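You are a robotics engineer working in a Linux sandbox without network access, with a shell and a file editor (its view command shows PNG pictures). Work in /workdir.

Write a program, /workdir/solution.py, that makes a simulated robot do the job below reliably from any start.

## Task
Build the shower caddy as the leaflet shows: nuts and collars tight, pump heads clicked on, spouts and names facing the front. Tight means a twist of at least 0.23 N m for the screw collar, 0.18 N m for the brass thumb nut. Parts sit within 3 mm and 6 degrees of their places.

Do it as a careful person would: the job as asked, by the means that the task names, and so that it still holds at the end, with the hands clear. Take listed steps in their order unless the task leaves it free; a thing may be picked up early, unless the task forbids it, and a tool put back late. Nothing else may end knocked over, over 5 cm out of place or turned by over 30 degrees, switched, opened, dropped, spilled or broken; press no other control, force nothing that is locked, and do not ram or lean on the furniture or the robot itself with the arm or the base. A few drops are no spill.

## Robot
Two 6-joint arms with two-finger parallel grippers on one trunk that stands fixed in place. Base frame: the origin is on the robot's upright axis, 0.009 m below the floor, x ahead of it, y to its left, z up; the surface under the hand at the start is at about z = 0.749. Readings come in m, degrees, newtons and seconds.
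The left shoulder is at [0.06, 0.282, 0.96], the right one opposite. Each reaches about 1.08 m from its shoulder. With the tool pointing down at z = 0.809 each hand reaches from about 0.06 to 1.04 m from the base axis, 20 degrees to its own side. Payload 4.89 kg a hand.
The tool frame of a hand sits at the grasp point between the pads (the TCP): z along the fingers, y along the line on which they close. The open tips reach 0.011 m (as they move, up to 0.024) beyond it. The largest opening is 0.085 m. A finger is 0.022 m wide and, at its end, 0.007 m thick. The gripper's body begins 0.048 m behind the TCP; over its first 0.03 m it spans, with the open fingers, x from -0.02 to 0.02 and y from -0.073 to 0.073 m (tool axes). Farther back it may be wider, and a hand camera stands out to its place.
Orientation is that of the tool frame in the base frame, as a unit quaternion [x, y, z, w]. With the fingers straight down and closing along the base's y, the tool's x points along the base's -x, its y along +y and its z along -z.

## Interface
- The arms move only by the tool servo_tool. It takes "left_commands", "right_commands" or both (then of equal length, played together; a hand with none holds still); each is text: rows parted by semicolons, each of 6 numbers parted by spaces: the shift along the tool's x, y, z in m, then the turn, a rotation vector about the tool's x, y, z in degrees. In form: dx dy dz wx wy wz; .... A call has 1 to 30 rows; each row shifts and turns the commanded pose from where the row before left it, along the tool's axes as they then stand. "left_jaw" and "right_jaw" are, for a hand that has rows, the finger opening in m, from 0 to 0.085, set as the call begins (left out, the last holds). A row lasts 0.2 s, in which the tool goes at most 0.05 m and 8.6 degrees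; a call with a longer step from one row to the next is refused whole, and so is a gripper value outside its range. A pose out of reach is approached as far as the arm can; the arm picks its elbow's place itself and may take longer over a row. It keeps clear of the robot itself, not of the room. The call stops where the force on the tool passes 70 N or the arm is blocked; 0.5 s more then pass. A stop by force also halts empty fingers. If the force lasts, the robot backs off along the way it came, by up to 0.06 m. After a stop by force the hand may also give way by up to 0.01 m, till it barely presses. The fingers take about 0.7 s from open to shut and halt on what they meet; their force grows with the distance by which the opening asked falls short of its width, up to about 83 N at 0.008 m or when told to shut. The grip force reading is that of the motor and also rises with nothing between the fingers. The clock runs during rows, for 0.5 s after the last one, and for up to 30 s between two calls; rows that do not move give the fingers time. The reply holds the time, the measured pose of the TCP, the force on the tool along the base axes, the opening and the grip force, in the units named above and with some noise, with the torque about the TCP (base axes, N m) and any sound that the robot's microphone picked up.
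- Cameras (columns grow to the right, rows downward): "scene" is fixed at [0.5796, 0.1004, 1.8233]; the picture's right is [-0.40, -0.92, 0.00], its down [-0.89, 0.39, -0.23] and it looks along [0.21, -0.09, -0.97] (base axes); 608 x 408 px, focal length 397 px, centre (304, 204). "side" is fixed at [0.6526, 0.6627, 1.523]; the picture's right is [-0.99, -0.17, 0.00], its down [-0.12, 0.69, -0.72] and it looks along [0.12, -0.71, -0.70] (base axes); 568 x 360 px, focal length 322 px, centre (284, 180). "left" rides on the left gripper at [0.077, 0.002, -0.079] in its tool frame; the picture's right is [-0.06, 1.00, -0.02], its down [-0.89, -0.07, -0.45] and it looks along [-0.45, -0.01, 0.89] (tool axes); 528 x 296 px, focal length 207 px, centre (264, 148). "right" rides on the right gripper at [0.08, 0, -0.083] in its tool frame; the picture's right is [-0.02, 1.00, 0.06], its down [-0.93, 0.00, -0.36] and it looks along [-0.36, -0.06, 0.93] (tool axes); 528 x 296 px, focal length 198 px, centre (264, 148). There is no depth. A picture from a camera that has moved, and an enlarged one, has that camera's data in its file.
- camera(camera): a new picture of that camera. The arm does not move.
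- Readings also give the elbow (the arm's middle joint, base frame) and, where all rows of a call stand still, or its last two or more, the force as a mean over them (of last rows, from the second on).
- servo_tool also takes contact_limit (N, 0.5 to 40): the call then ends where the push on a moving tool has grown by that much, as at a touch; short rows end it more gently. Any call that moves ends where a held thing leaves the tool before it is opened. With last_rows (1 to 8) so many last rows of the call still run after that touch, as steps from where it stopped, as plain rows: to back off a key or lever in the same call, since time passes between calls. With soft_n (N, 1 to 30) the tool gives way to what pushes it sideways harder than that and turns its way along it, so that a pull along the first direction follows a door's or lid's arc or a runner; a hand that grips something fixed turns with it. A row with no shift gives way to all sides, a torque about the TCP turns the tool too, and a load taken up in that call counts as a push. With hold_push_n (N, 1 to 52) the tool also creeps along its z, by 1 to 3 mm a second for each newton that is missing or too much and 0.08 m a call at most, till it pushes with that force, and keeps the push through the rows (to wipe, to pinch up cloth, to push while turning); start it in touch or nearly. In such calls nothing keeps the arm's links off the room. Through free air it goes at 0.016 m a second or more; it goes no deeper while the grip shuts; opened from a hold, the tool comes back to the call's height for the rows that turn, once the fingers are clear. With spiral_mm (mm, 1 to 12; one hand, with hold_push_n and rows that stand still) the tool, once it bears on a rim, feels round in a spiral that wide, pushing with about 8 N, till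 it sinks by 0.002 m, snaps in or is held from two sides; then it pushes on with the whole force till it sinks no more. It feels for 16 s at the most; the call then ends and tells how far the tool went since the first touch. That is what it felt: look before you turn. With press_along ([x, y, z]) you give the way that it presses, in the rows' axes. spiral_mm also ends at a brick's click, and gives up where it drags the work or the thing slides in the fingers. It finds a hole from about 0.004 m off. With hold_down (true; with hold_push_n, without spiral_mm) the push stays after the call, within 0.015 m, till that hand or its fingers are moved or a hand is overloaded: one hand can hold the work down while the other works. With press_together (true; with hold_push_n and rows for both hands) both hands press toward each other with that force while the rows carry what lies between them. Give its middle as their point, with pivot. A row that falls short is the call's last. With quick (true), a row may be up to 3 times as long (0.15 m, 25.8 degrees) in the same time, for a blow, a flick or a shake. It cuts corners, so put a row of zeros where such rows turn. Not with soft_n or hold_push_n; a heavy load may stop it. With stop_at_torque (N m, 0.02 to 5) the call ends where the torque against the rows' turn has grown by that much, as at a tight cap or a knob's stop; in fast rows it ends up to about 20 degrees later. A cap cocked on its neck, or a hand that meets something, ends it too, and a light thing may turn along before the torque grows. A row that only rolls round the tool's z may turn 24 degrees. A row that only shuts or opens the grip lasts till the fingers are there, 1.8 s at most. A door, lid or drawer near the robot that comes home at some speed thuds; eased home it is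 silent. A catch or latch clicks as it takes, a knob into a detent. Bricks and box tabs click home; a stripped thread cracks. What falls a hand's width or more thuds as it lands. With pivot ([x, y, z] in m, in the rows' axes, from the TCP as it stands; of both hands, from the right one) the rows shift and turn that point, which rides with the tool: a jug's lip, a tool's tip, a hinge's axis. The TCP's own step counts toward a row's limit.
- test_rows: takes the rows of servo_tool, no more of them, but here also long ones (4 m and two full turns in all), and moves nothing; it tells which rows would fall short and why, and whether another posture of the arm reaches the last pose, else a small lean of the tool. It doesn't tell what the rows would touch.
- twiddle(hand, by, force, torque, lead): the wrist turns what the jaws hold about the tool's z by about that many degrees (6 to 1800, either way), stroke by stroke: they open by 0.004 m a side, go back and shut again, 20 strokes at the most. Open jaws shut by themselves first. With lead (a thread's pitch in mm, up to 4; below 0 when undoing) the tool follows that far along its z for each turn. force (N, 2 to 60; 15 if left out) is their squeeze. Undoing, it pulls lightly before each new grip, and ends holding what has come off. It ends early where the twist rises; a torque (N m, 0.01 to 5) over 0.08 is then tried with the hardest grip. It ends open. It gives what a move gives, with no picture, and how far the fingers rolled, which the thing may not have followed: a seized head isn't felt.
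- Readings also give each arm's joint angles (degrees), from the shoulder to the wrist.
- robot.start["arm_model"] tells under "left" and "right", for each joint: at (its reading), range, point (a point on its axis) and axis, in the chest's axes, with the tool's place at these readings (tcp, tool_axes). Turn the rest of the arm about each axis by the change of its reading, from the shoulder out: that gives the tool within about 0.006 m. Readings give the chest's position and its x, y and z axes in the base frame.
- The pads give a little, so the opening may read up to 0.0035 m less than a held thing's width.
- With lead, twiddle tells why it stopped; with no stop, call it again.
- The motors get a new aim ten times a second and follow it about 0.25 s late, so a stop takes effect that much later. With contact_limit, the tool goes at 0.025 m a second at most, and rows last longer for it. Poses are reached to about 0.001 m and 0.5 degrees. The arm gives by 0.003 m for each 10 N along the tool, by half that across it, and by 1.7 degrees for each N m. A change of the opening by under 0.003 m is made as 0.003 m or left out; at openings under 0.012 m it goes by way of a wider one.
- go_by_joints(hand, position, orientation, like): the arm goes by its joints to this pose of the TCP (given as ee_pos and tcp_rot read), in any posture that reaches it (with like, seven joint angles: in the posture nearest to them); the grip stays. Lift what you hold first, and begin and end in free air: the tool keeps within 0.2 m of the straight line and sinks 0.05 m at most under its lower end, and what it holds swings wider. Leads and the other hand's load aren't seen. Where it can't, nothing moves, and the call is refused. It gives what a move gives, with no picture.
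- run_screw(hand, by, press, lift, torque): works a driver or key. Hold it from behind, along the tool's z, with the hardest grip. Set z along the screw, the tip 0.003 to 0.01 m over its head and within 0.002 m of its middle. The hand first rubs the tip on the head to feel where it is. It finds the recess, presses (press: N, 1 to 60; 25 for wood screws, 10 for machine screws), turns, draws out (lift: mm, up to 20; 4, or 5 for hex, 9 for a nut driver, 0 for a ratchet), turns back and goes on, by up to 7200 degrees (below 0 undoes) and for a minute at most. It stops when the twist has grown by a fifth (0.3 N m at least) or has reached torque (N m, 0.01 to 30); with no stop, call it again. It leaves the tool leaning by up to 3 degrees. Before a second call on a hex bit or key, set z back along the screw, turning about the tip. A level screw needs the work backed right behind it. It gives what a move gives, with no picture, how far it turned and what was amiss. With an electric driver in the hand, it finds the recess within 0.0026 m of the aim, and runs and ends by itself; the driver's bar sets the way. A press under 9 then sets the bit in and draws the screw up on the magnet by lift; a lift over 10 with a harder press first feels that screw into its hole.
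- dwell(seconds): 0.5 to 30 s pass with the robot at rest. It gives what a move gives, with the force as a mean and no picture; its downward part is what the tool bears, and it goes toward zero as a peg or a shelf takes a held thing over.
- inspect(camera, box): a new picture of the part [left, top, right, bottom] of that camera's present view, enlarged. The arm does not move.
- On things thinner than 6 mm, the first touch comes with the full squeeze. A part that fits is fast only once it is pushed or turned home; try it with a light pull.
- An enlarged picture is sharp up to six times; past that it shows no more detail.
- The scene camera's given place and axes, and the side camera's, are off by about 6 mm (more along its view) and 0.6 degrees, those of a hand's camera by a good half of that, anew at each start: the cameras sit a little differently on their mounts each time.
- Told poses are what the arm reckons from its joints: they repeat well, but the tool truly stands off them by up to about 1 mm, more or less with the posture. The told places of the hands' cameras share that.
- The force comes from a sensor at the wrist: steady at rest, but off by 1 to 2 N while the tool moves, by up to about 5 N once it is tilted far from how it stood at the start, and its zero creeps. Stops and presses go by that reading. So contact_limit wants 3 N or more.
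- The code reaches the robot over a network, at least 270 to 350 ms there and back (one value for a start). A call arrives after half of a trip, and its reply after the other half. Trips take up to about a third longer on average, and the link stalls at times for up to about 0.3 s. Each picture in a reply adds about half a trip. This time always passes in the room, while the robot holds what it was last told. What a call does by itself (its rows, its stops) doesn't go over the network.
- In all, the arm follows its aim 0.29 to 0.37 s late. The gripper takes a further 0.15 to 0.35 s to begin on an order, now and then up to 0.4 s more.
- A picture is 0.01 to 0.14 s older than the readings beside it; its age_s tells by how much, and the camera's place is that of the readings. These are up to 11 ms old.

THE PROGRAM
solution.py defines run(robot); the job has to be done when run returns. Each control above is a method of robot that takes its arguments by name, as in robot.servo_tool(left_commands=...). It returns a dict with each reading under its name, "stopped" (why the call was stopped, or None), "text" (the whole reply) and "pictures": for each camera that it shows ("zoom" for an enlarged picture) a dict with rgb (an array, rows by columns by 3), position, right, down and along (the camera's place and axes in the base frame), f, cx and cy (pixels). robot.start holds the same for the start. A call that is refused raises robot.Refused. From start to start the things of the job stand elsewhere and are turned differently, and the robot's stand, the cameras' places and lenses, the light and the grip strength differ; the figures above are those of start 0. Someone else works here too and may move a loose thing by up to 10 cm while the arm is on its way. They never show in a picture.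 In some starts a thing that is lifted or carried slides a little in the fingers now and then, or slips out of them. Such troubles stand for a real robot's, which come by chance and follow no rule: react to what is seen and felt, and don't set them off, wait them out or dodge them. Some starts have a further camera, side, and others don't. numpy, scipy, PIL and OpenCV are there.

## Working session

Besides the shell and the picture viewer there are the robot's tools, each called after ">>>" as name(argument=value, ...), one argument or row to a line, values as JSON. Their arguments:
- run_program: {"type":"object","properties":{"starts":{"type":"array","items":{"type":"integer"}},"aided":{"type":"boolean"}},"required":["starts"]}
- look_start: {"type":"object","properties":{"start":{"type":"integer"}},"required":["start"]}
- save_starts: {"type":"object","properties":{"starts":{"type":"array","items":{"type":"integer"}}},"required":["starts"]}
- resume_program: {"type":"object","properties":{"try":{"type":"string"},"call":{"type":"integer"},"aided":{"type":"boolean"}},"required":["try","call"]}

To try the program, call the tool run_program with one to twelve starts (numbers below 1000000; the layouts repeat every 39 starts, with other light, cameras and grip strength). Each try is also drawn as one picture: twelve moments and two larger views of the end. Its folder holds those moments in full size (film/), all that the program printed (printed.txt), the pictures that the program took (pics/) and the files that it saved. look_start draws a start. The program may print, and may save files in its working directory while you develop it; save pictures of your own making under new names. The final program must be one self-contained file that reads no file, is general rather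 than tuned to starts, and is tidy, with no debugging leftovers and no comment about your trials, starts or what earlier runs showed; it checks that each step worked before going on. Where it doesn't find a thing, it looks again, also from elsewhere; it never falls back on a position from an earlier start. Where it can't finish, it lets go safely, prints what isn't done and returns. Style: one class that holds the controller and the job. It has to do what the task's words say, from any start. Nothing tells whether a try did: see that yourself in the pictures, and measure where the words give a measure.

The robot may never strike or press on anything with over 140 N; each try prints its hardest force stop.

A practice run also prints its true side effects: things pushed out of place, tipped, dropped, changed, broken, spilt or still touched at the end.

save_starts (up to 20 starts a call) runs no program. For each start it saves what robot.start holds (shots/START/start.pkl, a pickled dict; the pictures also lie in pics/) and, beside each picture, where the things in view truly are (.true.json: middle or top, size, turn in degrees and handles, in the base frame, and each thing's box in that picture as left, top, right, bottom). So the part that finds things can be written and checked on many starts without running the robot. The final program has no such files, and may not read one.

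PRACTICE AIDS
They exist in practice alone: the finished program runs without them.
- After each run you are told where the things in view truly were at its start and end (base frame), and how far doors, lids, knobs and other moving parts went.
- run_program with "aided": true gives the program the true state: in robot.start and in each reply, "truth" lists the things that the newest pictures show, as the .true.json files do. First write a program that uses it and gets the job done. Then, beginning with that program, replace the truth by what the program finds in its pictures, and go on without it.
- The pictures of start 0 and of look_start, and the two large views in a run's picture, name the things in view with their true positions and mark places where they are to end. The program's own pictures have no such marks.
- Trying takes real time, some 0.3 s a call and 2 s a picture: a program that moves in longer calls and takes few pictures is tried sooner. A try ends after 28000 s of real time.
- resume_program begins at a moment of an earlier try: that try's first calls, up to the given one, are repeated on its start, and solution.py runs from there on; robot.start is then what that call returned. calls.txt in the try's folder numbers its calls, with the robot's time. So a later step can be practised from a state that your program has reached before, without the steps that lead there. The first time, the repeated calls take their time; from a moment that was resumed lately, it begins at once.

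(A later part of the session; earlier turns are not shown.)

```bash
cd /workdir; cat src/e_look.py
```

```text
# ---------------------------------------------------------------- the job

class CaddyBuilder:
    """Finds the kit, brings the base within reach and puts the parts on in the leaflet's order."""

    APPROACH, RELEASE = 14, 8
    TRIES = 6
    COLOURS = ("green", "orange", "pink")
    MOVABLE = ("tray", "bottle", "nut", "collar", "head")
    LONG = ("tray", "plate")
    PARK = ((420, 600, 1100), 0, 0)
    LOOKOUTS = (((660, 170, 1080), 0, -8), ((780, 480, 1050), -50, -5), ((520, 520, 1100), -15, 0))

    def __init__(self, robot):
        self.robot = robot
        self.reading, self.tools = None, {}
        self.note(robot.start)
        self.lens = {camera: robot.start["pictures"][camera] for camera in ("scene", *HANDS)}
        self.mount = {hand: inverse(self.tool(hand)) @ camera_pose(self.lens[hand]) for hand in HANDS}
        self.fix = {camera: np.eye(4) for camera in self.lens}
        self.cast, self.wood = {}, None
        self.scale = 1.0
        self.table = 740.0
        self.floor = np.full(MAP_SIZE, self.table, np.float32)
        self.things = []
        self.base = None
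        self.held = None
        self.lost = []
        self.strength = 7.0
        self.grasps = {}
        self.steps = leaflet(self.COLOURS)

    # ------------------------------------------------------------ readings and pictures

    def note(self, reply):
        self.reading = reply
        for hand in HANDS:
            turn = np.degrees(Rotation.from_quat(reply[f"{hand}_tcp_rot"]).as_rotvec())
            self.tools[hand] = frame(1000 * np.array(reply[f"{hand}_ee_pos"]), turn)

    def tool(self, hand):
        return self.tools[hand]

    def gap(self, hand):
        return 1000 * self.reading[f"{hand}_finger_gap"]

    def force(self, hand):
        return np.array(self.reading[f"{hand}_contact_force"])

    def twist(self, hand):
        return self.reading[f"{hand}_wrist_torque"][2]

    def enlarge(self, camera, box):
        return self.robot.inspect(camera=camera, box=[int(edge) for edge in box])["pictures"]["zoom"]

    def develop(self, camera, picture):
        """Makes a view with the camera's true place, the fingers before it and the camera's colour cast taken out."""
        view = new_view(camera, picture)
        view.pose = view.told @ self.fix[camera]
        if camera in HANDS:
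            view.tool = view.told @ inverse(self.mount[camera])
            view.blockers = [(finger_shape(self.gap(camera)), view.tool)]
        if camera not in self.cast:
            pixels = project(view, np.mgrid[680:1050:8, -450:450:8, :1].reshape(3, -1).T + self.table * Z)
            tones = sample(view.tone, pixels[within(view, pixels)])
            blue = np.median(tones[tones[:, 0] < np.percentile(tones[:, 0], 30) + 0.08], axis=0)
            grey = commonest(tones[tones[:, 2] > blue[2], :2], blue[:2] + (0.39, 0))
            self.cast[camera] = Record(grey=np.float32((*grey, blue[2])), blue=blue[:2] - grey)
            if camera == "scene":
                self.wood = commonest(tones[:, :2] - grey, (0.54, 0.08))
        view.tone, view.blue, view.wood = view.tone - self.cast[camera].grey, self.cast[camera].blue, self.wood
        table = length(view.tone[::3, ::3, :2] - view.blue) < 0.06
        if table.mean() > 0.03:
            view.tone[..., 2] -= np.median(view.tone[::3, ::3, 2][table])
        return view

    def overview(self, camera):
        """All that a camera sees, twice enlarged."""
        high, wide = np.array(self.lens[camera]["rgb"].shape[:2]) // 2
        tiles = [[self.enlarge(camera, (x, y, x + wide, y + high)) for x in (0, wide)] for y in (0, high)]
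        whole = np.vstack([np.hstack([tile["rgb"] for tile in row]) for row in tiles])
        return camera, dict(tiles[0][0], rgb=whole)

    def close_up(self, hand, points, margin):
        """A hand camera's picture, enlarged as far as it still shows the points with a margin."""
        lens = self.lens[hand]
        local = apply(inverse(self.tool(hand) @ self.mount[hand] @ self.fix[hand]), points)
        depth = np.maximum(local[:, 2:], 40)
        size = np.array(lens["rgb"].shape[1::-1])
        low = np.maximum((lens["f"] * (local[:, :2] - margin) / depth).min(0) + size / 2, 0)
        high = np.minimum((lens["f"] * (local[:, :2] + margin) / depth).max(0) + size / 2, size)
        half = np.floor(size / 2 * np.clip(((high - low) / size).max(), 1 / 6, 1))
        middle = np.clip(np.round((low + high) / 2), half, size - half)
        view = self.develop(hand, self.enlarge(hand, (*(middle - half), *(middle + half))))
        self.tools[hand] = view.tool
        return view

    def survey(self):
        """Overviews by both hands from the lookouts, after one by the scene camera with the arms clear."""
        pictures = []
        for lookout in self.LOOKOUTS:
            self.station_both(*lookout)
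            pictures += [self.overview(hand) for hand in HANDS]
        self.station_both(*self.PARK)
        return [self.develop(*picture) for picture in [self.overview("scene"), *pictures]]

    # ------------------------------------------------------------ finding things

    def new_thing(self, name, colour=None):
        shape = np.array(SHAPES[name], float) * np.r_[[self.scale] * 8, 1]
        corners = np.vstack(hulls(shape))
        middle = (corners.min(0) + corners.max(0)) / 2 * (1, 1, 0.1 if name == "base" else 1)
        return Record(name=name, kind=KINDS[name], colour=colour or KINDS[name].colour, shape=shape,
                      hulls=hulls(shape), corners=corners, middle=middle, pose=None, seat=None, fast=False,
                      checked=False, astray=False, slack=self.APPROACH,
                      radius=length((corners - middle) * (1, 1, 0.3)).max())

    def resting(self, thing, astray=False):
        """The ways in which a thing may rest on the table, with its middle over the origin."""
        poses = [frame((self.table + level * self.scale) * Z) for level in thing.kind.stands[:1 + astray]]
        for turn in thing.kind.lies if astray else ():
            lowest = apply(frame(turn=turn), thing.corners)[:, 2].min()
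            poses.append(frame((self.table - lowest) * Z, turn))
        return [moved(pose, -apply(pose, thing.middle) * (1, 1, 0)) for pose in poses]

    def others(self, *but):
        return [thing for thing in self.things if not any(thing is other for other in but)]

    def explained(self, view, colour):
        """The pixels of the fingers and of the known things that show in a colour."""
        alike = ("brass", "orange") if colour == "brass" else (colour,)
        known = [outline for thing in self.things if thing.colour in alike
                 for outline in silhouette(view, thing, thing.pose)]
        known += [project(view, apply(place, hull)) for shape, place in view.blockers for hull in hulls(shape)]
        return fill(np.zeros(view.size[::-1], np.uint8), known, 1)

    def unexplained(self, view, colour):
        """A view without the edges, and the patches of a colour, that known things or the leaflet account for."""
        known = np.zeros_like(view.grain)
        for thing in self.things:
            found = seen_edges(view, thing.shape, thing.pose, self.screens(thing, thing.pose, 30), 2)
            pixels, normals = edge_pixels(view, found, thing.pose)
            np.add.at(known, tuple(np.round(pixels).astype(int).T[::-1]), doubled(normals))
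        known = cv2.GaussianBlur(known, (0, 0), 1.5)
        alike = np.minimum(30 * length(known), 1) * np.clip(7 * (unit(view.grain) * unit(known)).sum(-1) - 5.5, 0, 1)
        square = np.float32(view.centre + [(0, 0), (99, 0), (99, 99), (0, 99)])
        ground = np.float32(ground_plan(np.array([sight(view, pixel, self.table * Z) for pixel in square])))
        top = cv2.warpPerspective(np.uint8(self.table_top()), cv2.getPerspectiveTransform(ground, square), view.size)
        rest = shade(view, colour) & top & (1 - self.explained(view, colour))
        view = heeding(view, (1 - alike) * (0.4 + 0.6 * top if colour == "light" else 1))
        view.masks = {**view.masks, colour: rest} if colour == "light" else view.masks
        return view

    def table_top(self):
        return abs(self.floor - self.table - 24) < 25

    def blobs(self, view, thing):
        """The middle pixel and the half extent of each patch of the thing's colour that nothing known explains."""
        explained = cv2.dilate(self.explained(view, thing.colour), np.ones((7, 7)))
        mask = cv2.morphologyEx(shade(view, thing.colour) & (1 - explained), cv2.MORPH_OPEN, np.ones((3, 3)))
        _, _, stats, middles = cv2.connectedComponentsWithStats(mask)
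        top, least = self.table_top(), max(0.15 * np.prod(np.sort(np.ptp(thing.corners, axis=0))[:2]), 40)
        for (_, _, wide, high, area), pixel in zip(stats[1:], middles[1:]):
            point = sight(view, pixel, (self.table + thing.middle[2]) * Z)
            size = pixel_size(view, point)
            if 500 < point[0] < 1170 and top[cells(point)] and least < area * size ** 2 < 40 * thing.radius ** 2 + 9000:
                yield pixel, max(max(wide, high) * size, thing.astray * np.ptp(thing.corners, axis=0).max()) / 2

    def match(self, view, thing, rest, pixel, reach):
        """The best score and pose of a thing that rests so near a pixel, whichever way it is turned."""
        middle = sight(view, pixel, apply(rest, thing.middle))
        sides = thing.kind.sides * (2 if thing.name == "name" else 1) if rest[2, 2] > 0.9 else 1
        poses = frame(middle * (1, 1, 0)) @ about(Z, np.arange(0, 360 / sides, 10 if sides > 2 else 6)) @ rest
        return sweep(view, thing, poses, np.clip(reach, 15, 200))

    def settle(self, views, thing, pose, reach=6, swing=4, depth=0.25, others=()):
        """Searches one or two views near a pose, then fits the thing to all views. Returns support and pose."""
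        turns = [0] if thing.kind.sides == ROUND and abs(pose[2, 2]) > 0.9 else np.linspace(-swing, swing, 3 + swing)
        poses = moved(pose, turn=np.outer(turns, Z), pivot=apply(pose, thing.middle))
        starts = [sweep(view, thing, poses, reach, others=[*view.blockers, *others])[1] for view in views[:2]]
        tilt = 3 if thing.astray or thing.name == "pump" and not thing.seat else 0.1
        return max((refine(views, thing, start, (3, 3, depth, tilt, tilt, 3), others=others)
                    for start in starts + [pose] * (len(views) > 1)), key=lambda fit: fit[0])

    def lift(self, view, views, thing, pose):
        """Slides a pose along a view's line of sight, and tips it, until all views show the thing best."""
        middle = apply(pose, thing.middle)
        ray = view.pose[:3, 3] - middle
        hinge = unit(np.cross(ray, pose[:3, np.ptp(thing.corners, axis=0).argmax()]))
        tips, heights = np.mgrid[-27:28:3, -3:130 * self.scale:1.5].reshape(2, -1)
        heights += self.table - apply(pose, thing.corners)[:, 2].min()
        guesses = moved(pose, np.outer(heights, ray / ray[2]), np.outer(tips, hinge), middle)
        borne = self.borne(thing, guesses)
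        scores = sum(support(each, seen_edges(each, thing.shape, pose, each.blockers, 6), guesses[borne])
                     for each in views if borne.any()) / len(views) - abs(tips[borne]) / 600
        return guesses[borne][scores.argmax()] if borne.any() else pose

    def tumble(self, views, thing, pose):
        """Rated poses of a stray thing that may lean on something: it is turned every way, in ever finer steps."""
        arms = length((thing.corners - thing.middle)[:, None] * (1 - np.eye(3))).max(0)
        steps = np.mgrid[-4:5, -4:5, -4:5].reshape(3, -1).T
        turns = np.degrees(steps[length(steps) < 4.1] / np.maximum(arms, 25))
        for view, size in zip(itertools.cycle(views), (7, 5, 3)):
            poses = moved(pose, turn=size * turns @ pose[:3, :3].T, pivot=apply(pose, thing.middle))
            _, pose = sweep(view, thing, poses, 25, others=view.blockers)
            pose = self.lift(view, views, thing, pose)
            clear, pose = refine(views, thing, pose, (3, 3, 3, 6, 6, 4), others=self.screens(thing, pose))
            if self.borne(thing, pose):
                yield Record(clear=clear - 0.05, name=thing.name, pose=pose)

    def borne(self, thing, poses):
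        """Whether a thing in each of these poses has something under it and is not sunk in the table."""
        corners, chart = apply(poses, thing.corners), relief(np.minimum(self.floor, self.table + 12), self.things)
        return (headroom(widened(chart, 10), corners) < 10) & (corners[..., 2].min(-1) > self.table - 5)

    def sightings(self, view, views, things, hints):
        """Rated poses for those patches in a view, or places near the hints, that look most like one of the things."""
        hints = [(project(view, point), reach) for point, reach in hints]
        guesses = [(*self.match(view, thing, rest, pixel, reach), thing) for thing in things
                   for pixel, reach in [*hints, *self.blobs(view, thing)] for rest in self.resting(thing, thing.astray)]
        guesses += [(0.9, lost.pose, thing) for thing in things for lost in self.lost if lost.name == thing.name]
        for score, pose, thing in sorted(guesses, key=lambda guess: -guess[0])[:7 * len(things)]:
            _, pose = self.settle([view], thing, pose)
            sigmas = (3, 3, 0.3, 0.1, 0.1, 3)
            if thing.astray:
                sigmas = (3, 3, 3, 6, 6, 4)
                _, pose = refine(views, thing, self.lift(view, views, thing, pose), sigmas)
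            clear, pose = refine(views, thing, pose, sigmas, others=self.screens(thing, pose))
            seen, whole = (len(seen_edges(view, thing.shape, pose, each)) for each in (self.screens(thing, pose), ()))
            if seen > 0.25 * whole and (not thing.astray or self.borne(thing, pose)):
                yield Record(rating=clear + 0.3 * score, clear=clear, name=thing.name, pose=pose)

    def plausible(self, views, thing, pose, share=0.3):
        """Whether the place is vacant and has the thing's colour."""
        coloured = any(coverage(view, thing, pose, self.screens(thing, pose)) > share for view in views)
        return coloured and not self.taken(thing, pose)

    def spot(self, views, wanted):
        """Looks for the wanted things, all of one colour, and adds those that it finds to the known ones."""
        astray, fits, examined = wanted[0].astray, [], []
        searched = [self.unexplained(view, wanted[0].colour) for view in views] if astray else views
        hints = [(lost.spot, 100) for lost in self.lost] + [(self.base.pose[:3, 3], 170)] if astray else []
        for view in searched:
            fits += self.sightings(view, searched, list({thing.name: thing for thing in wanted}.values()), hints)
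            for fit in sorted(fits, key=lambda fit: -fit.rating):
                thing = next((thing for thing in wanted if thing.name == fit.name), None)
                least = (0.35 - 0.1 * astray) if view is searched[-1] else 0.52
< truncated lines 250-317 >
...(other.pose, shift, turn, was[:3, 3])
        thing.pose = pose

    def landmark(self):
        """The part by which the caddy is best seen from above."""
        return next((plate for plate in self.known("plate") if plate.seat), self.base)

    def find_caddy(self, views, pivot):
        """Measures the caddy, which may have been shifted or have turned about the pivot."""
        landmark, fits = self.landmark(), []
        for swing, reach in ((0, 4), (50, 14), (30, 110)):
            poses = moved(landmark.pose, turn=np.outer(np.arange(-swing, swing + 1, 2), Z), pivot=pivot)
            fits.append(self.settle(views, landmark, sweep(views[0], landmark, poses, reach)[1], 8, 2))
        clear, pose = max(fits, key=lambda fit: fit[0])
        if clear < 0.3:
            raise RuntimeError("the caddy is not to be seen")
        self.correct(landmark, pose)

    def look_from(self, hand, poses, points, margin):
        """Close-ups of the points from each pose, the last one first. The hand stands at the first pose."""
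        views = [self.close_up(hand, points, margin)]
        for pose in poses[1:]:
            self.steer(hand, pose)
            views.insert(0, self.close_up(hand, points, margin))
        return views

    def peer_at(self, thing, pose, height, turns=(0, -60, 60)):
        """Close-ups of where a thing would be in this pose, from where least of it is hidden."""
        middle, choices = apply(pose, thing.middle), []
        for hand in HANDS:
            clearance = self.clearance(hand, 85, 12)
            for turn, (tilt, rise) in itertools.product(turns, ((10, 0), (35, 0), (25, 90))):
                aim = frame(middle, turn * Z) @ about(Y, 10 - tilt) @ frame((height + rise + thing.radius) * Z)
                home = reachable(hand, aim @ about(Y, -10) @ DOWN)
                home = reachable(hand, moved(home, max(20 - clearance(home), 0) * Z))
                effort = length((home - aim)[:3, 3]) + rise + tilt + abs(turn) / 2 - np.sign(middle[1]) * HANDS[hand]
                if clearance(home) > 10 and abs(posture(hand, home).spin) < FULL_SPIN - 10:
                    choices.append((self.outlook(hand, home, 85, thing, pose) / (150 + effort), hand, home))
        if not choices:
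            raise RuntimeError(f"no hand can look at the {thing.name}")
        _, hand, home = max(choices, key=lambda choice: choice[0])
        poses = self.vantages(hand, home, 85, thing, pose)
        self.travel(hand, poses[0], 85)
        return self.look_from(hand, poses, apply(pose, thing.corners), 22)

    def locate(self, hand, thing, reach):
        """Measures a thing from where the hand is and from beside that. Returns the first picture."""
        poses = self.vantages(hand, self.tool(hand), self.gap(hand), thing, thing.pose)[::-1]
        views = self.look_from(hand, poses, self.visible(thing), reach + 3)[::-1]
        self.fit(views, thing, reach)
        return views[0]

    def visible(self, thing):
        """The corners of a thing, less those that are sunk in a bottle or a rack."""
        low = 95 * self.scale if thing.name == "pump" and thing.pose[2, 2] > 0.9 else 0
        return apply(thing.pose, thing.corners[thing.corners[:, 2] >= low])

    def lettered(self, view, thing):
        """A name plate's pose, turned so that the lettering is on its front and, if that is in view, upright."""
        facing = np.sign(apply(inverse(thing.pose), view.pose[:3, 3])[1])
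        face = np.mgrid[-21:21:0.25, :1, 10.5:22:0.5].T[:, 0] + 2 * facing * Y
        tones = np.log(sample(view.light, project(view, apply(thing.pose, self.scale * face))).sum(-1) + 0.003)
        strokes = abs(ndimage.gaussian_filter(tones, (2, 1)) - ndimage.gaussian_filter(tones, (2, 10))).mean(1)
        in_view = strokes.max() > 0.06
        pose = thing.pose @ about(Z, 180 * (in_view == (facing > 0)))
        if in_view and face[strokes.argmax(), 0, 2] < 13.5:
            return moved(pose, turn=180 * pose[:3, 1], pivot=apply(pose, thing.middle))
        return pose

    def read_name(self, thing):
        """Looks at a name plate's face and turns its pose so that the lettering is on its front."""
        along = thing.pose[:2, 0] * np.sign(thing.pose[1, 0])
        views = self.peer_at(thing, thing.pose, 45, [np.degrees(np.arctan2(-along[0], along[1]))])
        self.fit(views, thing, 14)
        thing.pose, thing.checked = self.lettered(views[0], thing), True

    def map_floor(self, views):
        """Maps the table top, with the stands on it as low humps and the leaflet as a high one."""
        ground = np.dstack([np.moveaxis(np.indices(MAP_SIZE), 0, -1) * CELL + MAP_CORNER, np.full(MAP_SIZE, self.table)])
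        bare = np.zeros(MAP_SIZE, np.uint8)
        for view in views:
            pixels = project(view, ground)
            bare |= sample(shade(view, "table"), pixels, cv2.INTER_NEAREST) & within(view, pixels)
        patches, _ = ndimage.label(narrowed(bare, 6))
        top = cv2.findNonZero((patches == 1 + np.bincount(patches.ravel())[1:].argmax()).astype(np.uint8))
        top = widened(fill(np.zeros(MAP_SIZE, np.uint8), [top[:, 0]], 1), 3)
        on_table = [thing for thing in self.things
                    if thing.name not in ("plate", "name") or apply(thing.pose, thing.middle)[2] < self.table + 9]
        loose = fill(0 * bare, [ground_plan(apply(thing.pose, thing.corners)) for thing in on_table], 1)
        unexplained = top & (1 - bare) & (1 - widened(loose, 8))
        self.floor = np.where(top, self.table, self.table - 50).astype(np.float32)
        self.floor[widened(narrowed(unexplained, 3), 3) > 0] = self.table + 11 * self.scale
        self.floor[widened(narrowed(unexplained, 48), 68) & unexplained > 0] = self.table + 300

    def taken(self, thing, pose):
        """Whether a known thing, its through holes included, already fills the place."""
        core = apply(pose, thing.middle + 0.7 * (thing.corners - thing.middle))
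        solids = [(other.shape[(other.shape[:, 8] > 0) | (other.shape[:, 4] > 0)], inverse(other.pose))
                  for other in self.others(thing) if other.name not in ("rack", "base")]
        return any(np.mean(distance(shape, apply(back, core)) < 1) > 0.15 for shape, back in solids)

    def missing(self):
        """New things for all of the kit that is not known, in groups that may be mistaken for each other."""
        groups = [[(name, None, 1)] for name in ("base", "plate", "tray", "rack")]
        groups += [[(name, colour, 1)] for name in ("bottle", "name") for colour in self.COLOURS]
        groups += [[("pump", None, 3)], [("head", None, 3), ("collar", None, 3)], [("nut", None, 2)]]
        groups = [[self.new_thing(name, colour) for name, colour, count in group
                   for _ in range(count - len(self.known(name, colour)))] for group in groups]
        return [group for group in groups if group]

    def known(self, name, colour=None):
        return [thing for thing in self.things if thing.name == name and colour in (None, thing.colour)]

    def aim_at_fingers(self, hand, views):
        """Corrects a hand camera's place so that it sees the pads where they are."""
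        pads = pad_edges(self.gap(hand))
        grain = cv2.GaussianBlur(sum(view.grain for view in views), (0, 0), 1.5)
        shifts = np.mgrid[-10:10.1:1, -10:10.1:0.8, -12:12.1:1].reshape(3, -1).T
        pixels = project(views[0], pads[::3, :3] - shifts[:, None], self.mount[hand])
        normals = edge_pixels(views[0], pads[::3], np.eye(4), self.mount[hand])[1]
        rough = moved(self.mount[hand], shifts[(sample(grain, pixels) * doubled(normals)).sum((1, 2)).argmax()])
        x = adjust([(view, pads) for view in views], lambda x: [(np.eye(4), moved(rough, x[:3], x[3:]))] * len(views),
                   (3, 3, 3, 0.3, 0.3, 0.3), (3, 2, 1.5, 1, 0.7))
        self.fix[hand] = inverse(self.mount[hand]) @ moved(rough, x[:3], x[3:])
        for view in views:
            view.pose = view.told @ self.fix[hand]

    def find_base(self, views):
        """The base's pose, with the kit's size set so that it stands on the table at the height assumed."""
        for view in views:
            guesses = []
            for self.scale in (0.94, 1.0, 1.06):
                base = self.new_thing("base")
                for pixel, reach in self.blobs(view, base):
                    score, pose = self.match(view, base, self.resting(base)[0], pixel, reach)
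                    guesses += [(score, self.scale, base, pose @ about(Z, turn)) for turn in (0, 180)]
            fits = [(*self.settle([view], base, pose, 12, depth=20), scale)
                    for _, scale, base, pose in sorted(guesses, key=lambda guess: -guess[0])[:6]]
            clear, pose, self.scale = max(fits, key=lambda fit: fit[0], default=(0, None, 1.0))
            if clear > 0.4:
                ray = (pose - view.pose)[:3, 3]
                growth = (self.table - pose[2, 3]) / ray[2]
                self.scale *= 1 + growth
                return moved(pose, growth * ray)
        raise RuntimeError("the base is not to be seen")

    def gauge(self, views):
        """Finds the base and, from where the hands' sight lines to it meet, the kit's size and the table's height."""
        rough, base = self.find_base(views), self.new_thing("base")
        scene, *sights = (Record(view=view, eye=view.pose[:3, 3], pose=self.settle([view], base, rough, 35, 2, 20)[1],
                                 edges=seen_edges(view, base.shape, rough, view.blockers)) for view in views)
        meetings = []
        for two in itertools.permutations(sights, 2):
            system = np.vstack([np.c_[np.eye(3), each.eye - each.pose[:3, 3]] for each in two])
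            *where, stretch = np.linalg.lstsq(system, np.concatenate([each.eye for each in two]), rcond=None)[0]
            pose = frame(where, heading(two[0].pose) * Z)
            shown = sum(len(each.edges) * support(each.view, each.edges, pose @ np.diag([stretch] * 3 + [1]))
                        for each in sights)
            meetings.append((shown * (abs(stretch - 1) < 0.08), pose, stretch))
        _, pose, stretch = max(meetings, key=lambda meeting: meeting[0])
        self.scale, self.table = self.scale * stretch, pose[2, 3]
        self.base = self.new_thing("base")
        self.base.pose, self.things = pose, [self.base]
        scene.view.pose = moved(scene.view.pose, pose[:3, 3] - scene.eye - (scene.pose[:3, 3] - scene.eye) * stretch)
        self.fix["scene"] = inverse(scene.view.told) @ scene.view.pose

    def calibrate(self, views, things):
        """Fits the cameras' places, the kit's size and the table's height to the pads and to these things."""
        cameras = list(self.fix)
        items = [(view, i, seen_edges(view, thing.shape, thing.pose, view.blockers + self.screens(thing, thing.pose), 6))
                 for view in views for i, thing in enumerate(things)]
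        items = [item for item in items if len(item[2]) >= 12]
        items += [(view, None, pad_edges(self.gap(view.camera))) for view in views if view.camera in HANDS]

        def unpack(x):
            fixes = {camera: self.fix[camera] @ frame(part[:3], part[3:])
                     for camera, part in zip(cameras, x[2:20].reshape(3, 6))}
            return fixes, [moved(thing.pose, (dx, dy, x[1]), turn * Z)
                           for thing, (dx, dy, turn) in zip(things, x[20:].reshape(-1, 3))]

        def place(x):
            fixes, poses = unpack(x)
            grow = np.diag([1 + x[0]] * 3 + [1])
            return [(view.tool if i is None else poses[i] @ grow, view.told @ fixes[view.camera]) for view, i, _ in items]

        sigmas = [0.02, 5] + [10] * 3 + [0.6] * 3 + ([2] * 3 + [0.3] * 3) * 2 + [3, 3, 1] * len(things)
        x = adjust([(view, found) for view, _, found in items], place, sigmas, (3, 2, 1.5, 1, 1))
        self.fix, poses = unpack(x)
        self.scale, self.table = self.scale * (1 + x[0]), self.table + x[1]
        for thing in self.things:
            vars(thing).update(vars(self.new_thing(thing.name, thing.colour)), pose=moved(thing.pose, x[1] * Z))
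        for thing, pose in zip(things, poses):
            thing.pose = pose
        for view in views:
            view.pose = view.told @ self.fix[view.camera]

    def first_look(self):
        views = self.survey()
        for hand in HANDS:
            self.aim_at_fingers(hand, [view for view in views if view.camera == hand])
        self.gauge(views)
        self.calibrate(views, self.things)
        for name in ("plate", "tray"):
            self.spot(views, [self.new_thing(name)])
        self.calibrate(views, self.things)
        for group in self.missing():
            if group[0].name in ("rack", "bottle"):
                self.spot(views, group)
        self.map_floor(views)
        for group in self.missing():
            self.spot(views, group)
        self.calibrate(views, [thing for thing in self.things if thing.name in ("base", "plate", "collar", "nut")])
        self.map_floor(views)
        if self.missing():
            self.review()

    def review(self):
        """Looks the table over again: forgets what is not where it was, and finds what is missing."""
        views = self.survey()
        self.find_caddy(views, self.base.pose[:3, 3])
        for thing in self.others(self.base):
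            if not thing.seat:
                clear, _ = refine(views, thing, thing.pose, (2, 2, 0.3, 0.1, 0.1, 2),
                                  others=self.screens(thing, thing.pose))
                if clear < 0.4:
                    self.lose(thing, thing.pose)
        for group in self.missing():
            for thing in group:
                thing.astray = thing.name != "rack"
            self.spot(views, group)
        if not self.missing():
            self.map_floor(views)

    def examine(self, thing, rough, wanted):
        """Looks from near at what may be a stray thing. Returns which of the wanted it is, if any, and how it lies."""
        views, kinds = self.peer_at(thing, rough, 60), {other.name: other for other in wanted}
        searched = [self.unexplained(view, thing.colour) for view in views]
        clear, pose = self.settle(searched, thing, rough, depth=3, others=self.screens(thing, rough))
        fits = [Record(clear=clear + 0.02, name=thing.name, pose=pose),
                *self.sightings(searched[0], searched, list(kinds.values()), [(apply(rough, thing.middle), 40)])]
        best = max(fits, key=lambda fit: fit.clear)
        fits += self.tumble(searched, kinds[best.name], best.pose) if 0.2 < best.clear < 0.75 else []
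        for fit in sorted(fits, key=lambda fit: -fit.clear):
            thing = kinds[fit.name]
            if (fit.clear > 0.45 and self.plausible(views, thing, fit.pose, 0.4)
                    and weakest(views, thing, fit.pose, self.screens(thing, fit.pose)) > 0.2):
                return thing, fit
        return None, None
```

```bash
cd /workdir; cat src/g_job.py
```

```text
    # ------------------------------------------------------------ bringing the base within reach

    def awkwardness(self, poses):
        """How hard it is to build on the base in each of these poses, or to turn it round first."""
        points = apply(poses, self.scale * np.array([(0, 0, 0), *((x, ROW, 0) for x in COLUMNS)]))[..., :2]
        left, right = (np.maximum(length(points - (60, 420 * side)) - 880, 0) for side in HANDS.values())
        askew = abs(wrap(heading(poses) + 90))
        building = (0.4 * left + 0.6 * right)[..., 1:].mean(-1) + np.maximum(askew - 15, 0) / 2
        turning = 300 + 8 * np.maximum(np.minimum(left, right)[..., 0] - 16, 0)
        return np.where(askew > 45, turning, building)

    def distance_from_caddy(self, poses, thing):
        """How far a thing lies from the built caddy in each of these poses."""
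        return distance(self.new_thing("caddy").shape, apply(inverse(poses) @ thing.pose, skin(thing.shape, 40))).min(-1)

    def base_goals(self):
        """Some poses that it is worth moving the base to, the best first."""
        base, movable = self.base, [thing for thing in self.things if thing.name in self.MOVABLE]
        headings = np.r_[-125:-54:7, heading(base.pose) + np.arange(-14, 15, 7)]
        x, y, turn = (grid.ravel() for grid in np.meshgrid(range(660, 1000, 8), range(-220, 261, 20), headings))
        goals = frame(np.c_[x, y, 0 * x + self.table], np.outer(turn, Z))
        chart, sole = self.charts(base, *movable)[20], underside(base.shape[:1])
        for points in (sole[::9], sole):
            borne = np.all(self.floor[cells(apply(goals, 0.7 * points))] > self.table - 1, axis=-1)
            goals = goals[borne & (headroom(chart, apply(goals, points)) > -1)]
        lifted = headroom(self.floor, apply((goals + base.pose) / 2, sole)) < -1
        at_edge = self.floor[cells(apply(goals, 1.8 * sole))].min(-1) < self.table - 1
        effort = 0.1 * length((goals - base.pose)[:, :2, 3]) + 30 * lifted
        effort += 20 * sum(self.distance_from_caddy(goals, thing) < 20 for thing in movable)
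        gains = self.awkwardness(base.pose) - self.awkwardness(goals) - effort
        goals = goals[gains > 12][np.argsort((30 * at_edge - gains)[gains > 12])]
        return goals[np.unique(np.geomspace(1, len(goals), 80).astype(int) - 1)] if len(goals) else []

    def in_the_way(self, caddy):
        """The parts that a planned caddy would cover or keep the hands from."""
        gaps = [(thing, self.distance_from_caddy(caddy.pose, thing)) for thing in self.others(self.base)]
        return [thing for thing, gap in gaps if gap < 15 or gap < 90 and thing.kind.grips and not self.options(
            thing, thing.pose, self.charts(self.base, thing, planned=[caddy]), self.APPROACH + 4)]

    def base_plans(self, goal, charts):
        """Plans that bring the base to a pose: for both hands at its posts or, to turn it round, for one at its middle."""
        picks, places = (self.options(self.base, pose, charts, self.APPROACH) for pose in (self.base.pose, goal))
        middle, *posts = self.base.kind.grips
        if length(turn_between(self.base.pose, goal)) > 70:
            return [pair(such(picks, lambda grasp: grasp.hold is middle and abs(grasp.tilt) < 12), places)]
        posts.sort(key=lambda post: -apply(goal, post.point)[1])
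        return [pair({key: pick for key, pick in picks.items() if key[0] == hand and pick[1].hold is post}, places)
                for hand, post in zip(HANDS, posts)]

    def base_move(self):
        """The best move of the base that can be made: where to, with what out of the way, how and how high."""
        caddy, charts = self.new_thing("caddy"), self.charts(self.base)
        for caddy.pose in self.base_goals():
            way = np.array(straight(self.base.pose, caddy.pose, 5, 2))
            hurdle = -headroom(charts[2], apply(way, underside(self.base.shape[:1]))).min()
            in_the_way = self.in_the_way(caddy)
            if all(thing.name in self.MOVABLE for thing in in_the_way):
                plans = self.base_plans(caddy.pose, charts)
                if all(plans) and (hurdle < 40 or len(plans) == 1):
                    return Record(caddy=caddy, in_the_way=in_the_way, plans=plans, lift=(hurdle + 25) * (hurdle > 2))
        return None

    def set_aside(self, thing, *planned):
        picks = self.picks(thing)
        stop, plan = self.stopover(thing, picks, picks, planned)
        self.reach_for(thing, plan)
        self.take(thing, plan)
        self.put_down(stop)

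    def haul(self, goal, plans, lift):
        """Slides or carries the base to a pose with a hand at each post."""
        base, holds, width = self.base, {plan.hand: plan.pick.pose for plan in plans}, plans[0].pick.width

        def ways(poses):
            return {hand: np.array(poses) @ holds[hand] for hand in HANDS}

        above = moved(base.pose, 55 * Z)
        self.lead_both({hand: self.path(hand, above @ holds[hand], 85) for hand in HANDS}, width + 2 * self.APPROACH)
        self.fit([self.close_up(hand, self.visible(base), 17) for hand in HANDS], base, 14)
        if self.lead_both(ways(straight(above, moved(base.pose, 52 * Z)) + straight(moved(base.pose, 52 * Z), base.pose, 4)),
                          contact_limit=8):
            raise RuntimeError("the fingers met something beside the posts")
        self.play({hand: [STILL] for hand in HANDS}, 0)
        if any(abs(self.gap(hand) - width + 1) > 3.5 for hand in HANDS):
            raise RuntimeError("the posts are not between the fingers")
        holds = {hand: inverse(base.pose) @ self.tool(hand) for hand in HANDS}
        goal = moved(goal, (base.pose - goal)[2, 3] * Z)
        start, end = moved(base.pose, (lift + 2) * Z), moved(goal, (lift + 2) * Z)
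        try:
            self.lead_both(ways(straight(base.pose, start, 6) + straight(start, end, 10, 2)))
        finally:
            heights = {hand: (self.tool(hand) - goal @ holds[hand])[2, 3] for hand in HANDS}
            self.lead_both({hand: straight(self.tool(hand), moved(self.tool(hand), -min(heights.values()) * Z), 4)
                            for hand in HANDS})
        base.pose = goal
        self.play({hand: [STILL] for hand in HANDS}, width + 2 * self.APPROACH)
        self.lead_both(ways(straight(goal, moved(goal, 55 * Z), 20)))

    def turn_round(self, goal, plan):
        """Lifts the base by its middle, turns it where nothing tall is near, and sets it down in a pose."""
        self.reach_for(self.base, plan)
        self.take(self.base, plan)
        tall = relief(self.floor, self.others(self.base)) > self.table + 45
        spots = frame(np.mgrid[-200:101:20, -100:101:20, :1].reshape(3, -1).T + goal[:3, 3])
        room = np.minimum(CELL * ndimage.distance_transform_edt(~tall)[cells(spots[:, :3, 3])], self.base.radius + 20)
        spot = spots[np.argmax(room - 0.1 * length((spots - goal)[:, :3, 3]))]
        for pose in (spot @ about(Z, heading(self.base.pose)), spot @ about(Z, heading(goal)), goal):
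            self.carry(moved(pose, 60 * Z))
        self.steer(plan.hand, moved(goal, 15 * Z) @ inverse(self.held.offset))
        self.feel(plan.hand, moved(goal, -10 * Z) @ inverse(self.held.offset), 25, 4)
        self.base.pose = goal
        self.let_go(plan.hand, 30)

    def bring_base(self):
        """Moves the base until it faces the robot and both hands can work on it."""
        for _ in range(7):
            move = self.base_move()
            if not move:
                return
            for thing in move.in_the_way:
                self.set_aside(thing, move.caddy)
            if move.in_the_way:
                continue
            if len(move.plans) == 1:
                self.turn_round(move.caddy.pose, *move.plans)
            else:
                self.haul(move.caddy.pose, move.plans, move.lift)
            self.follow_caddy(move.plans[0].hand, self.base.pose[:3, 3])

    # ------------------------------------------------------------ the steps

    def part_for(self, step):
        """The loose part for a step; like parts go to their seats in their order from left to right."""
        loose = sorted((thing for thing in self.known(step.name, step.colour) if not thing.seat),
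                       key=lambda thing: -thing.pose[1, 3])
        if not loose:
            raise RuntimeError(f"no {step.name} is to be seen")
        return loose

    def make_room(self, thing):
        """Sets aside a loose part that keeps the hands from a thing, or draws the thing clear."""
        loose = [other for other in self.others(thing) if other.name in self.MOVABLE and not other.seat]
        near = sorted(loose, key=lambda other: length((other.pose - thing.pose)[:2, 3]))[:4]
        for group in (group for count in (1, 2, 4) for group in itertools.combinations(near, count)):
            for other in group if self.picks(thing, *group) else ():
                if self.picks(other):
                    berth = self.new_thing("caddy")
                    berth.pose = frame((*apply(thing.pose, thing.middle)[:2], self.table))
                    return self.set_aside(other, berth)
        self.lose(thing, thing.pose)
        raise RuntimeError(f"no hand can get at the {thing.name}")

    def deliver(self, step):
        """Takes a loose part to its seat, by way of the table where one grip will not do."""
        ways = []
        for rank, thing in enumerate(self.part_for(step)):
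            picks, places = self.picks(thing), self.options(thing, self.seat(step), self.charts(thing), self.RELEASE)
            if thing.name in ("bottle", "head", "name"):
                places = such(places, lambda grasp: grasp.hold.width == thing.kind.grips[0].width)
            if thing.name == "name":
                # The camera has to see the plate's face, and best from well above.
                places = such(places, lambda grasp: abs(unit(apply(grasp.pose, CAMERA))[1]) > 0.38)
                places = such(places, lambda grasp: unit(apply(grasp.pose, CAMERA))[2] > 0.48) or places
            plan = pair(picks, places)
            cost = (plan.cost + 15 * rank if plan else 1000) - 1000 * thing.astray if picks else 2000
            ways.append((cost, thing, plan, picks, places))
        _, thing, plan, picks, places = min(ways, key=lambda way: way[0])
        if not picks:
            return self.make_room(thing)
        if thing.name == "name" and not thing.checked:
            return self.read_name(thing)
        stop, plan = (None, plan) if plan else self.stopover(thing, picks, places)
        self.reach_for(thing, plan)
        self.take(thing, plan)
        if stop is None:
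            self.insert(step)
        else:
            self.put_down(stop)

    def install(self, step):
        for _ in range(7):
            thing = next((thing for thing in self.things if thing.seat is step), None)
            if thing:
                break
            self.deliver(step)
        else:
            raise RuntimeError(f"the {step.name} does not get to its seat")
        if step.pitch and not thing.fast:
            self.screw(thing)
        elif step.sink and not thing.fast:
            self.click_on(thing)
        step.done = True

    def next_step(self):
        """Of the like steps that are due, the first whose part a hand can get at."""
        left = [step for step in self.steps if not step.done]
        return max((step for step in left if step.name == left[0].name), default=None, key=lambda step: any(
            not thing.seat and self.picks(thing) for thing in self.known(step.name, step.colour)))

    def persist(self, action, *arguments):
        """Does something; after a mishap it frees the hands, looks again and tries anew. Returns whether it is done."""
        for attempt in range(self.TRIES):
            try:
                if attempt:
                    self.free_hands()
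                if attempt and self.base:
                    self.review()
                action(*arguments)
                return True
            except (RuntimeError, self.robot.Refused) as mishap:
                print(f"Mishap: {mishap}")
        return False

    def free_hands(self):
        """Puts back what a hand still holds and lifts the hands clear."""
        if self.held and self.held.origin is not None:
            origin, self.held.origin = self.held.origin, None
            self.put_down(origin)
        self.held = None
        for hand in HANDS:
            if self.tool(hand)[2, 3] < self.table + 260:
                self.let_go(hand, 30)

    def withdraw(self):
        self.free_hands()
        self.station_both(*self.PARK)

    def build(self):
        if self.persist(self.first_look) and self.persist(self.bring_base):
            for step in iter(self.next_step, None):
                if not self.persist(self.install, step):
                    break
        self.persist(self.withdraw)
        left = [" ".join(filter(None, (step.colour, step.name))) for step in self.steps if not step.done]
        print("Not done: " + ", ".join(left) if left else "The caddy is built.")


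def run(robot):
    CaddyBuilder(robot).build()
```

```bash
cd /workdir; sed -n 248,320p src/e_look.py
```

```text
                thing = next((thing for thing in wanted if thing.name == fit.name), None)
                least = (0.35 - 0.1 * astray) if view is searched[-1] else 0.52
                if not thing or fit.clear < least or not self.plausible(views, thing, fit.pose):
                    continue
                if astray:
                    middle = apply(fit.pose, thing.middle)
                    if len(examined) > 4 or any(length(middle - other) < 12 for other in examined):
                        continue
                    examined.append(middle)
                    thing, fit = self.examine(thing, fit.pose, wanted)
                if thing:
                    thing.pose = fit.pose
                    self.things.append(thing)
                    wanted = [other for other in wanted if other is not thing]
            if not wanted:
                return

    def screens(self, thing, pose, near=170):
        """The shapes and poses of what stands near enough to hide the thing."""
        slot = [(np.array(block(60, 18, 0, 8 * self.scale) + hollow(60, 2.6, 1, 8)), pose)]
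        around = [(other.shape, other.pose) for other in self.others(thing, self.held and self.held.thing)
                  if length((other.pose - pose)[:2, 3]) < near + other.radius]
        return around + slot * self.racked(thing, pose)

    def racked(self, thing, pose):
        """Whether this is a name plate that stands in its wooden rack."""
        return bool(thing.name == "name" and not thing.seat and pose[2, 2] > 0.9 and 3 < pose[2, 3] - self.table < 9)

    def fit(self, views, thing, reach):
        """Measures a thing that should be within reach of where it is thought to be."""
        depth = 0.25 if len(views) < 2 else 0.6 if thing.name == "tray" and not thing.astray else 2
        freedom = (depth, self.screens(thing, thing.pose))
        clear, pose = self.settle(views, thing, thing.pose, reach, 4, *freedom)
        if clear < 0.6:
            wider = self.settle(views, thing, thing.pose, 22, 16, *freedom)
            clear, pose = wider if wider[0] > max(clear + 0.12, 0.5) else (clear, pose)
        shifted = (thing.name in self.LONG and thing is not self.landmark()
                   and weakest(views, thing, pose, self.screens(thing, pose)) < 0.15)
        if clear < 0.35 or shifted:
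            if not thing.seat and thing is not self.base:
                self.lose(thing, thing.pose)
            raise RuntimeError(f"the {thing.name} is not where it should be")
        self.correct(thing, pose)
        if len(views) > 1 and thing.kind.stands == (0,) and not thing.seat and not thing.astray:
            self.level(thing)

    def level(self, thing):
        """Brings the table, and what lies loose on it, nearer to the height at which a thing is seen to stand."""
        shift = 0.3 * np.clip(thing.pose[2, 3] - self.table, -3, 3)
        self.table += shift
        self.floor += shift
        for other in self.others(thing, self.base):
            other.pose = moved(other.pose, shift * Z * (not other.seat))

    def lose(self, thing, pose):
        """Forgets a thing, but for where it last was."""
        if thing is self.base:
            thing.pose = frame((*pose[:2, 3], self.table), heading(pose) * Z)
        else:
            self.things = self.others(thing)
            self.lost = [*self.lost[-2:], Record(name=thing.name, pose=thing.pose, spot=(*pose[:2, 3], self.table))]

    def correct(self, thing, pose):
        """Notes a thing's pose. With the base or the lock plate on it, the whole caddy shifts and turns."""
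        if thing is self.base or thing is self.landmark():
            was = thing.pose
            shift, turn = (pose - was)[:3, 3] * (1, 1, 0), wrap(heading(pose) - heading(was)) * Z
            for other in self.things:
                if other.seat or other is self.base:
                    other.pose = moved(other.pose, shift, turn, was[:3, 3])
        thing.pose = pose

    def landmark(self):
```

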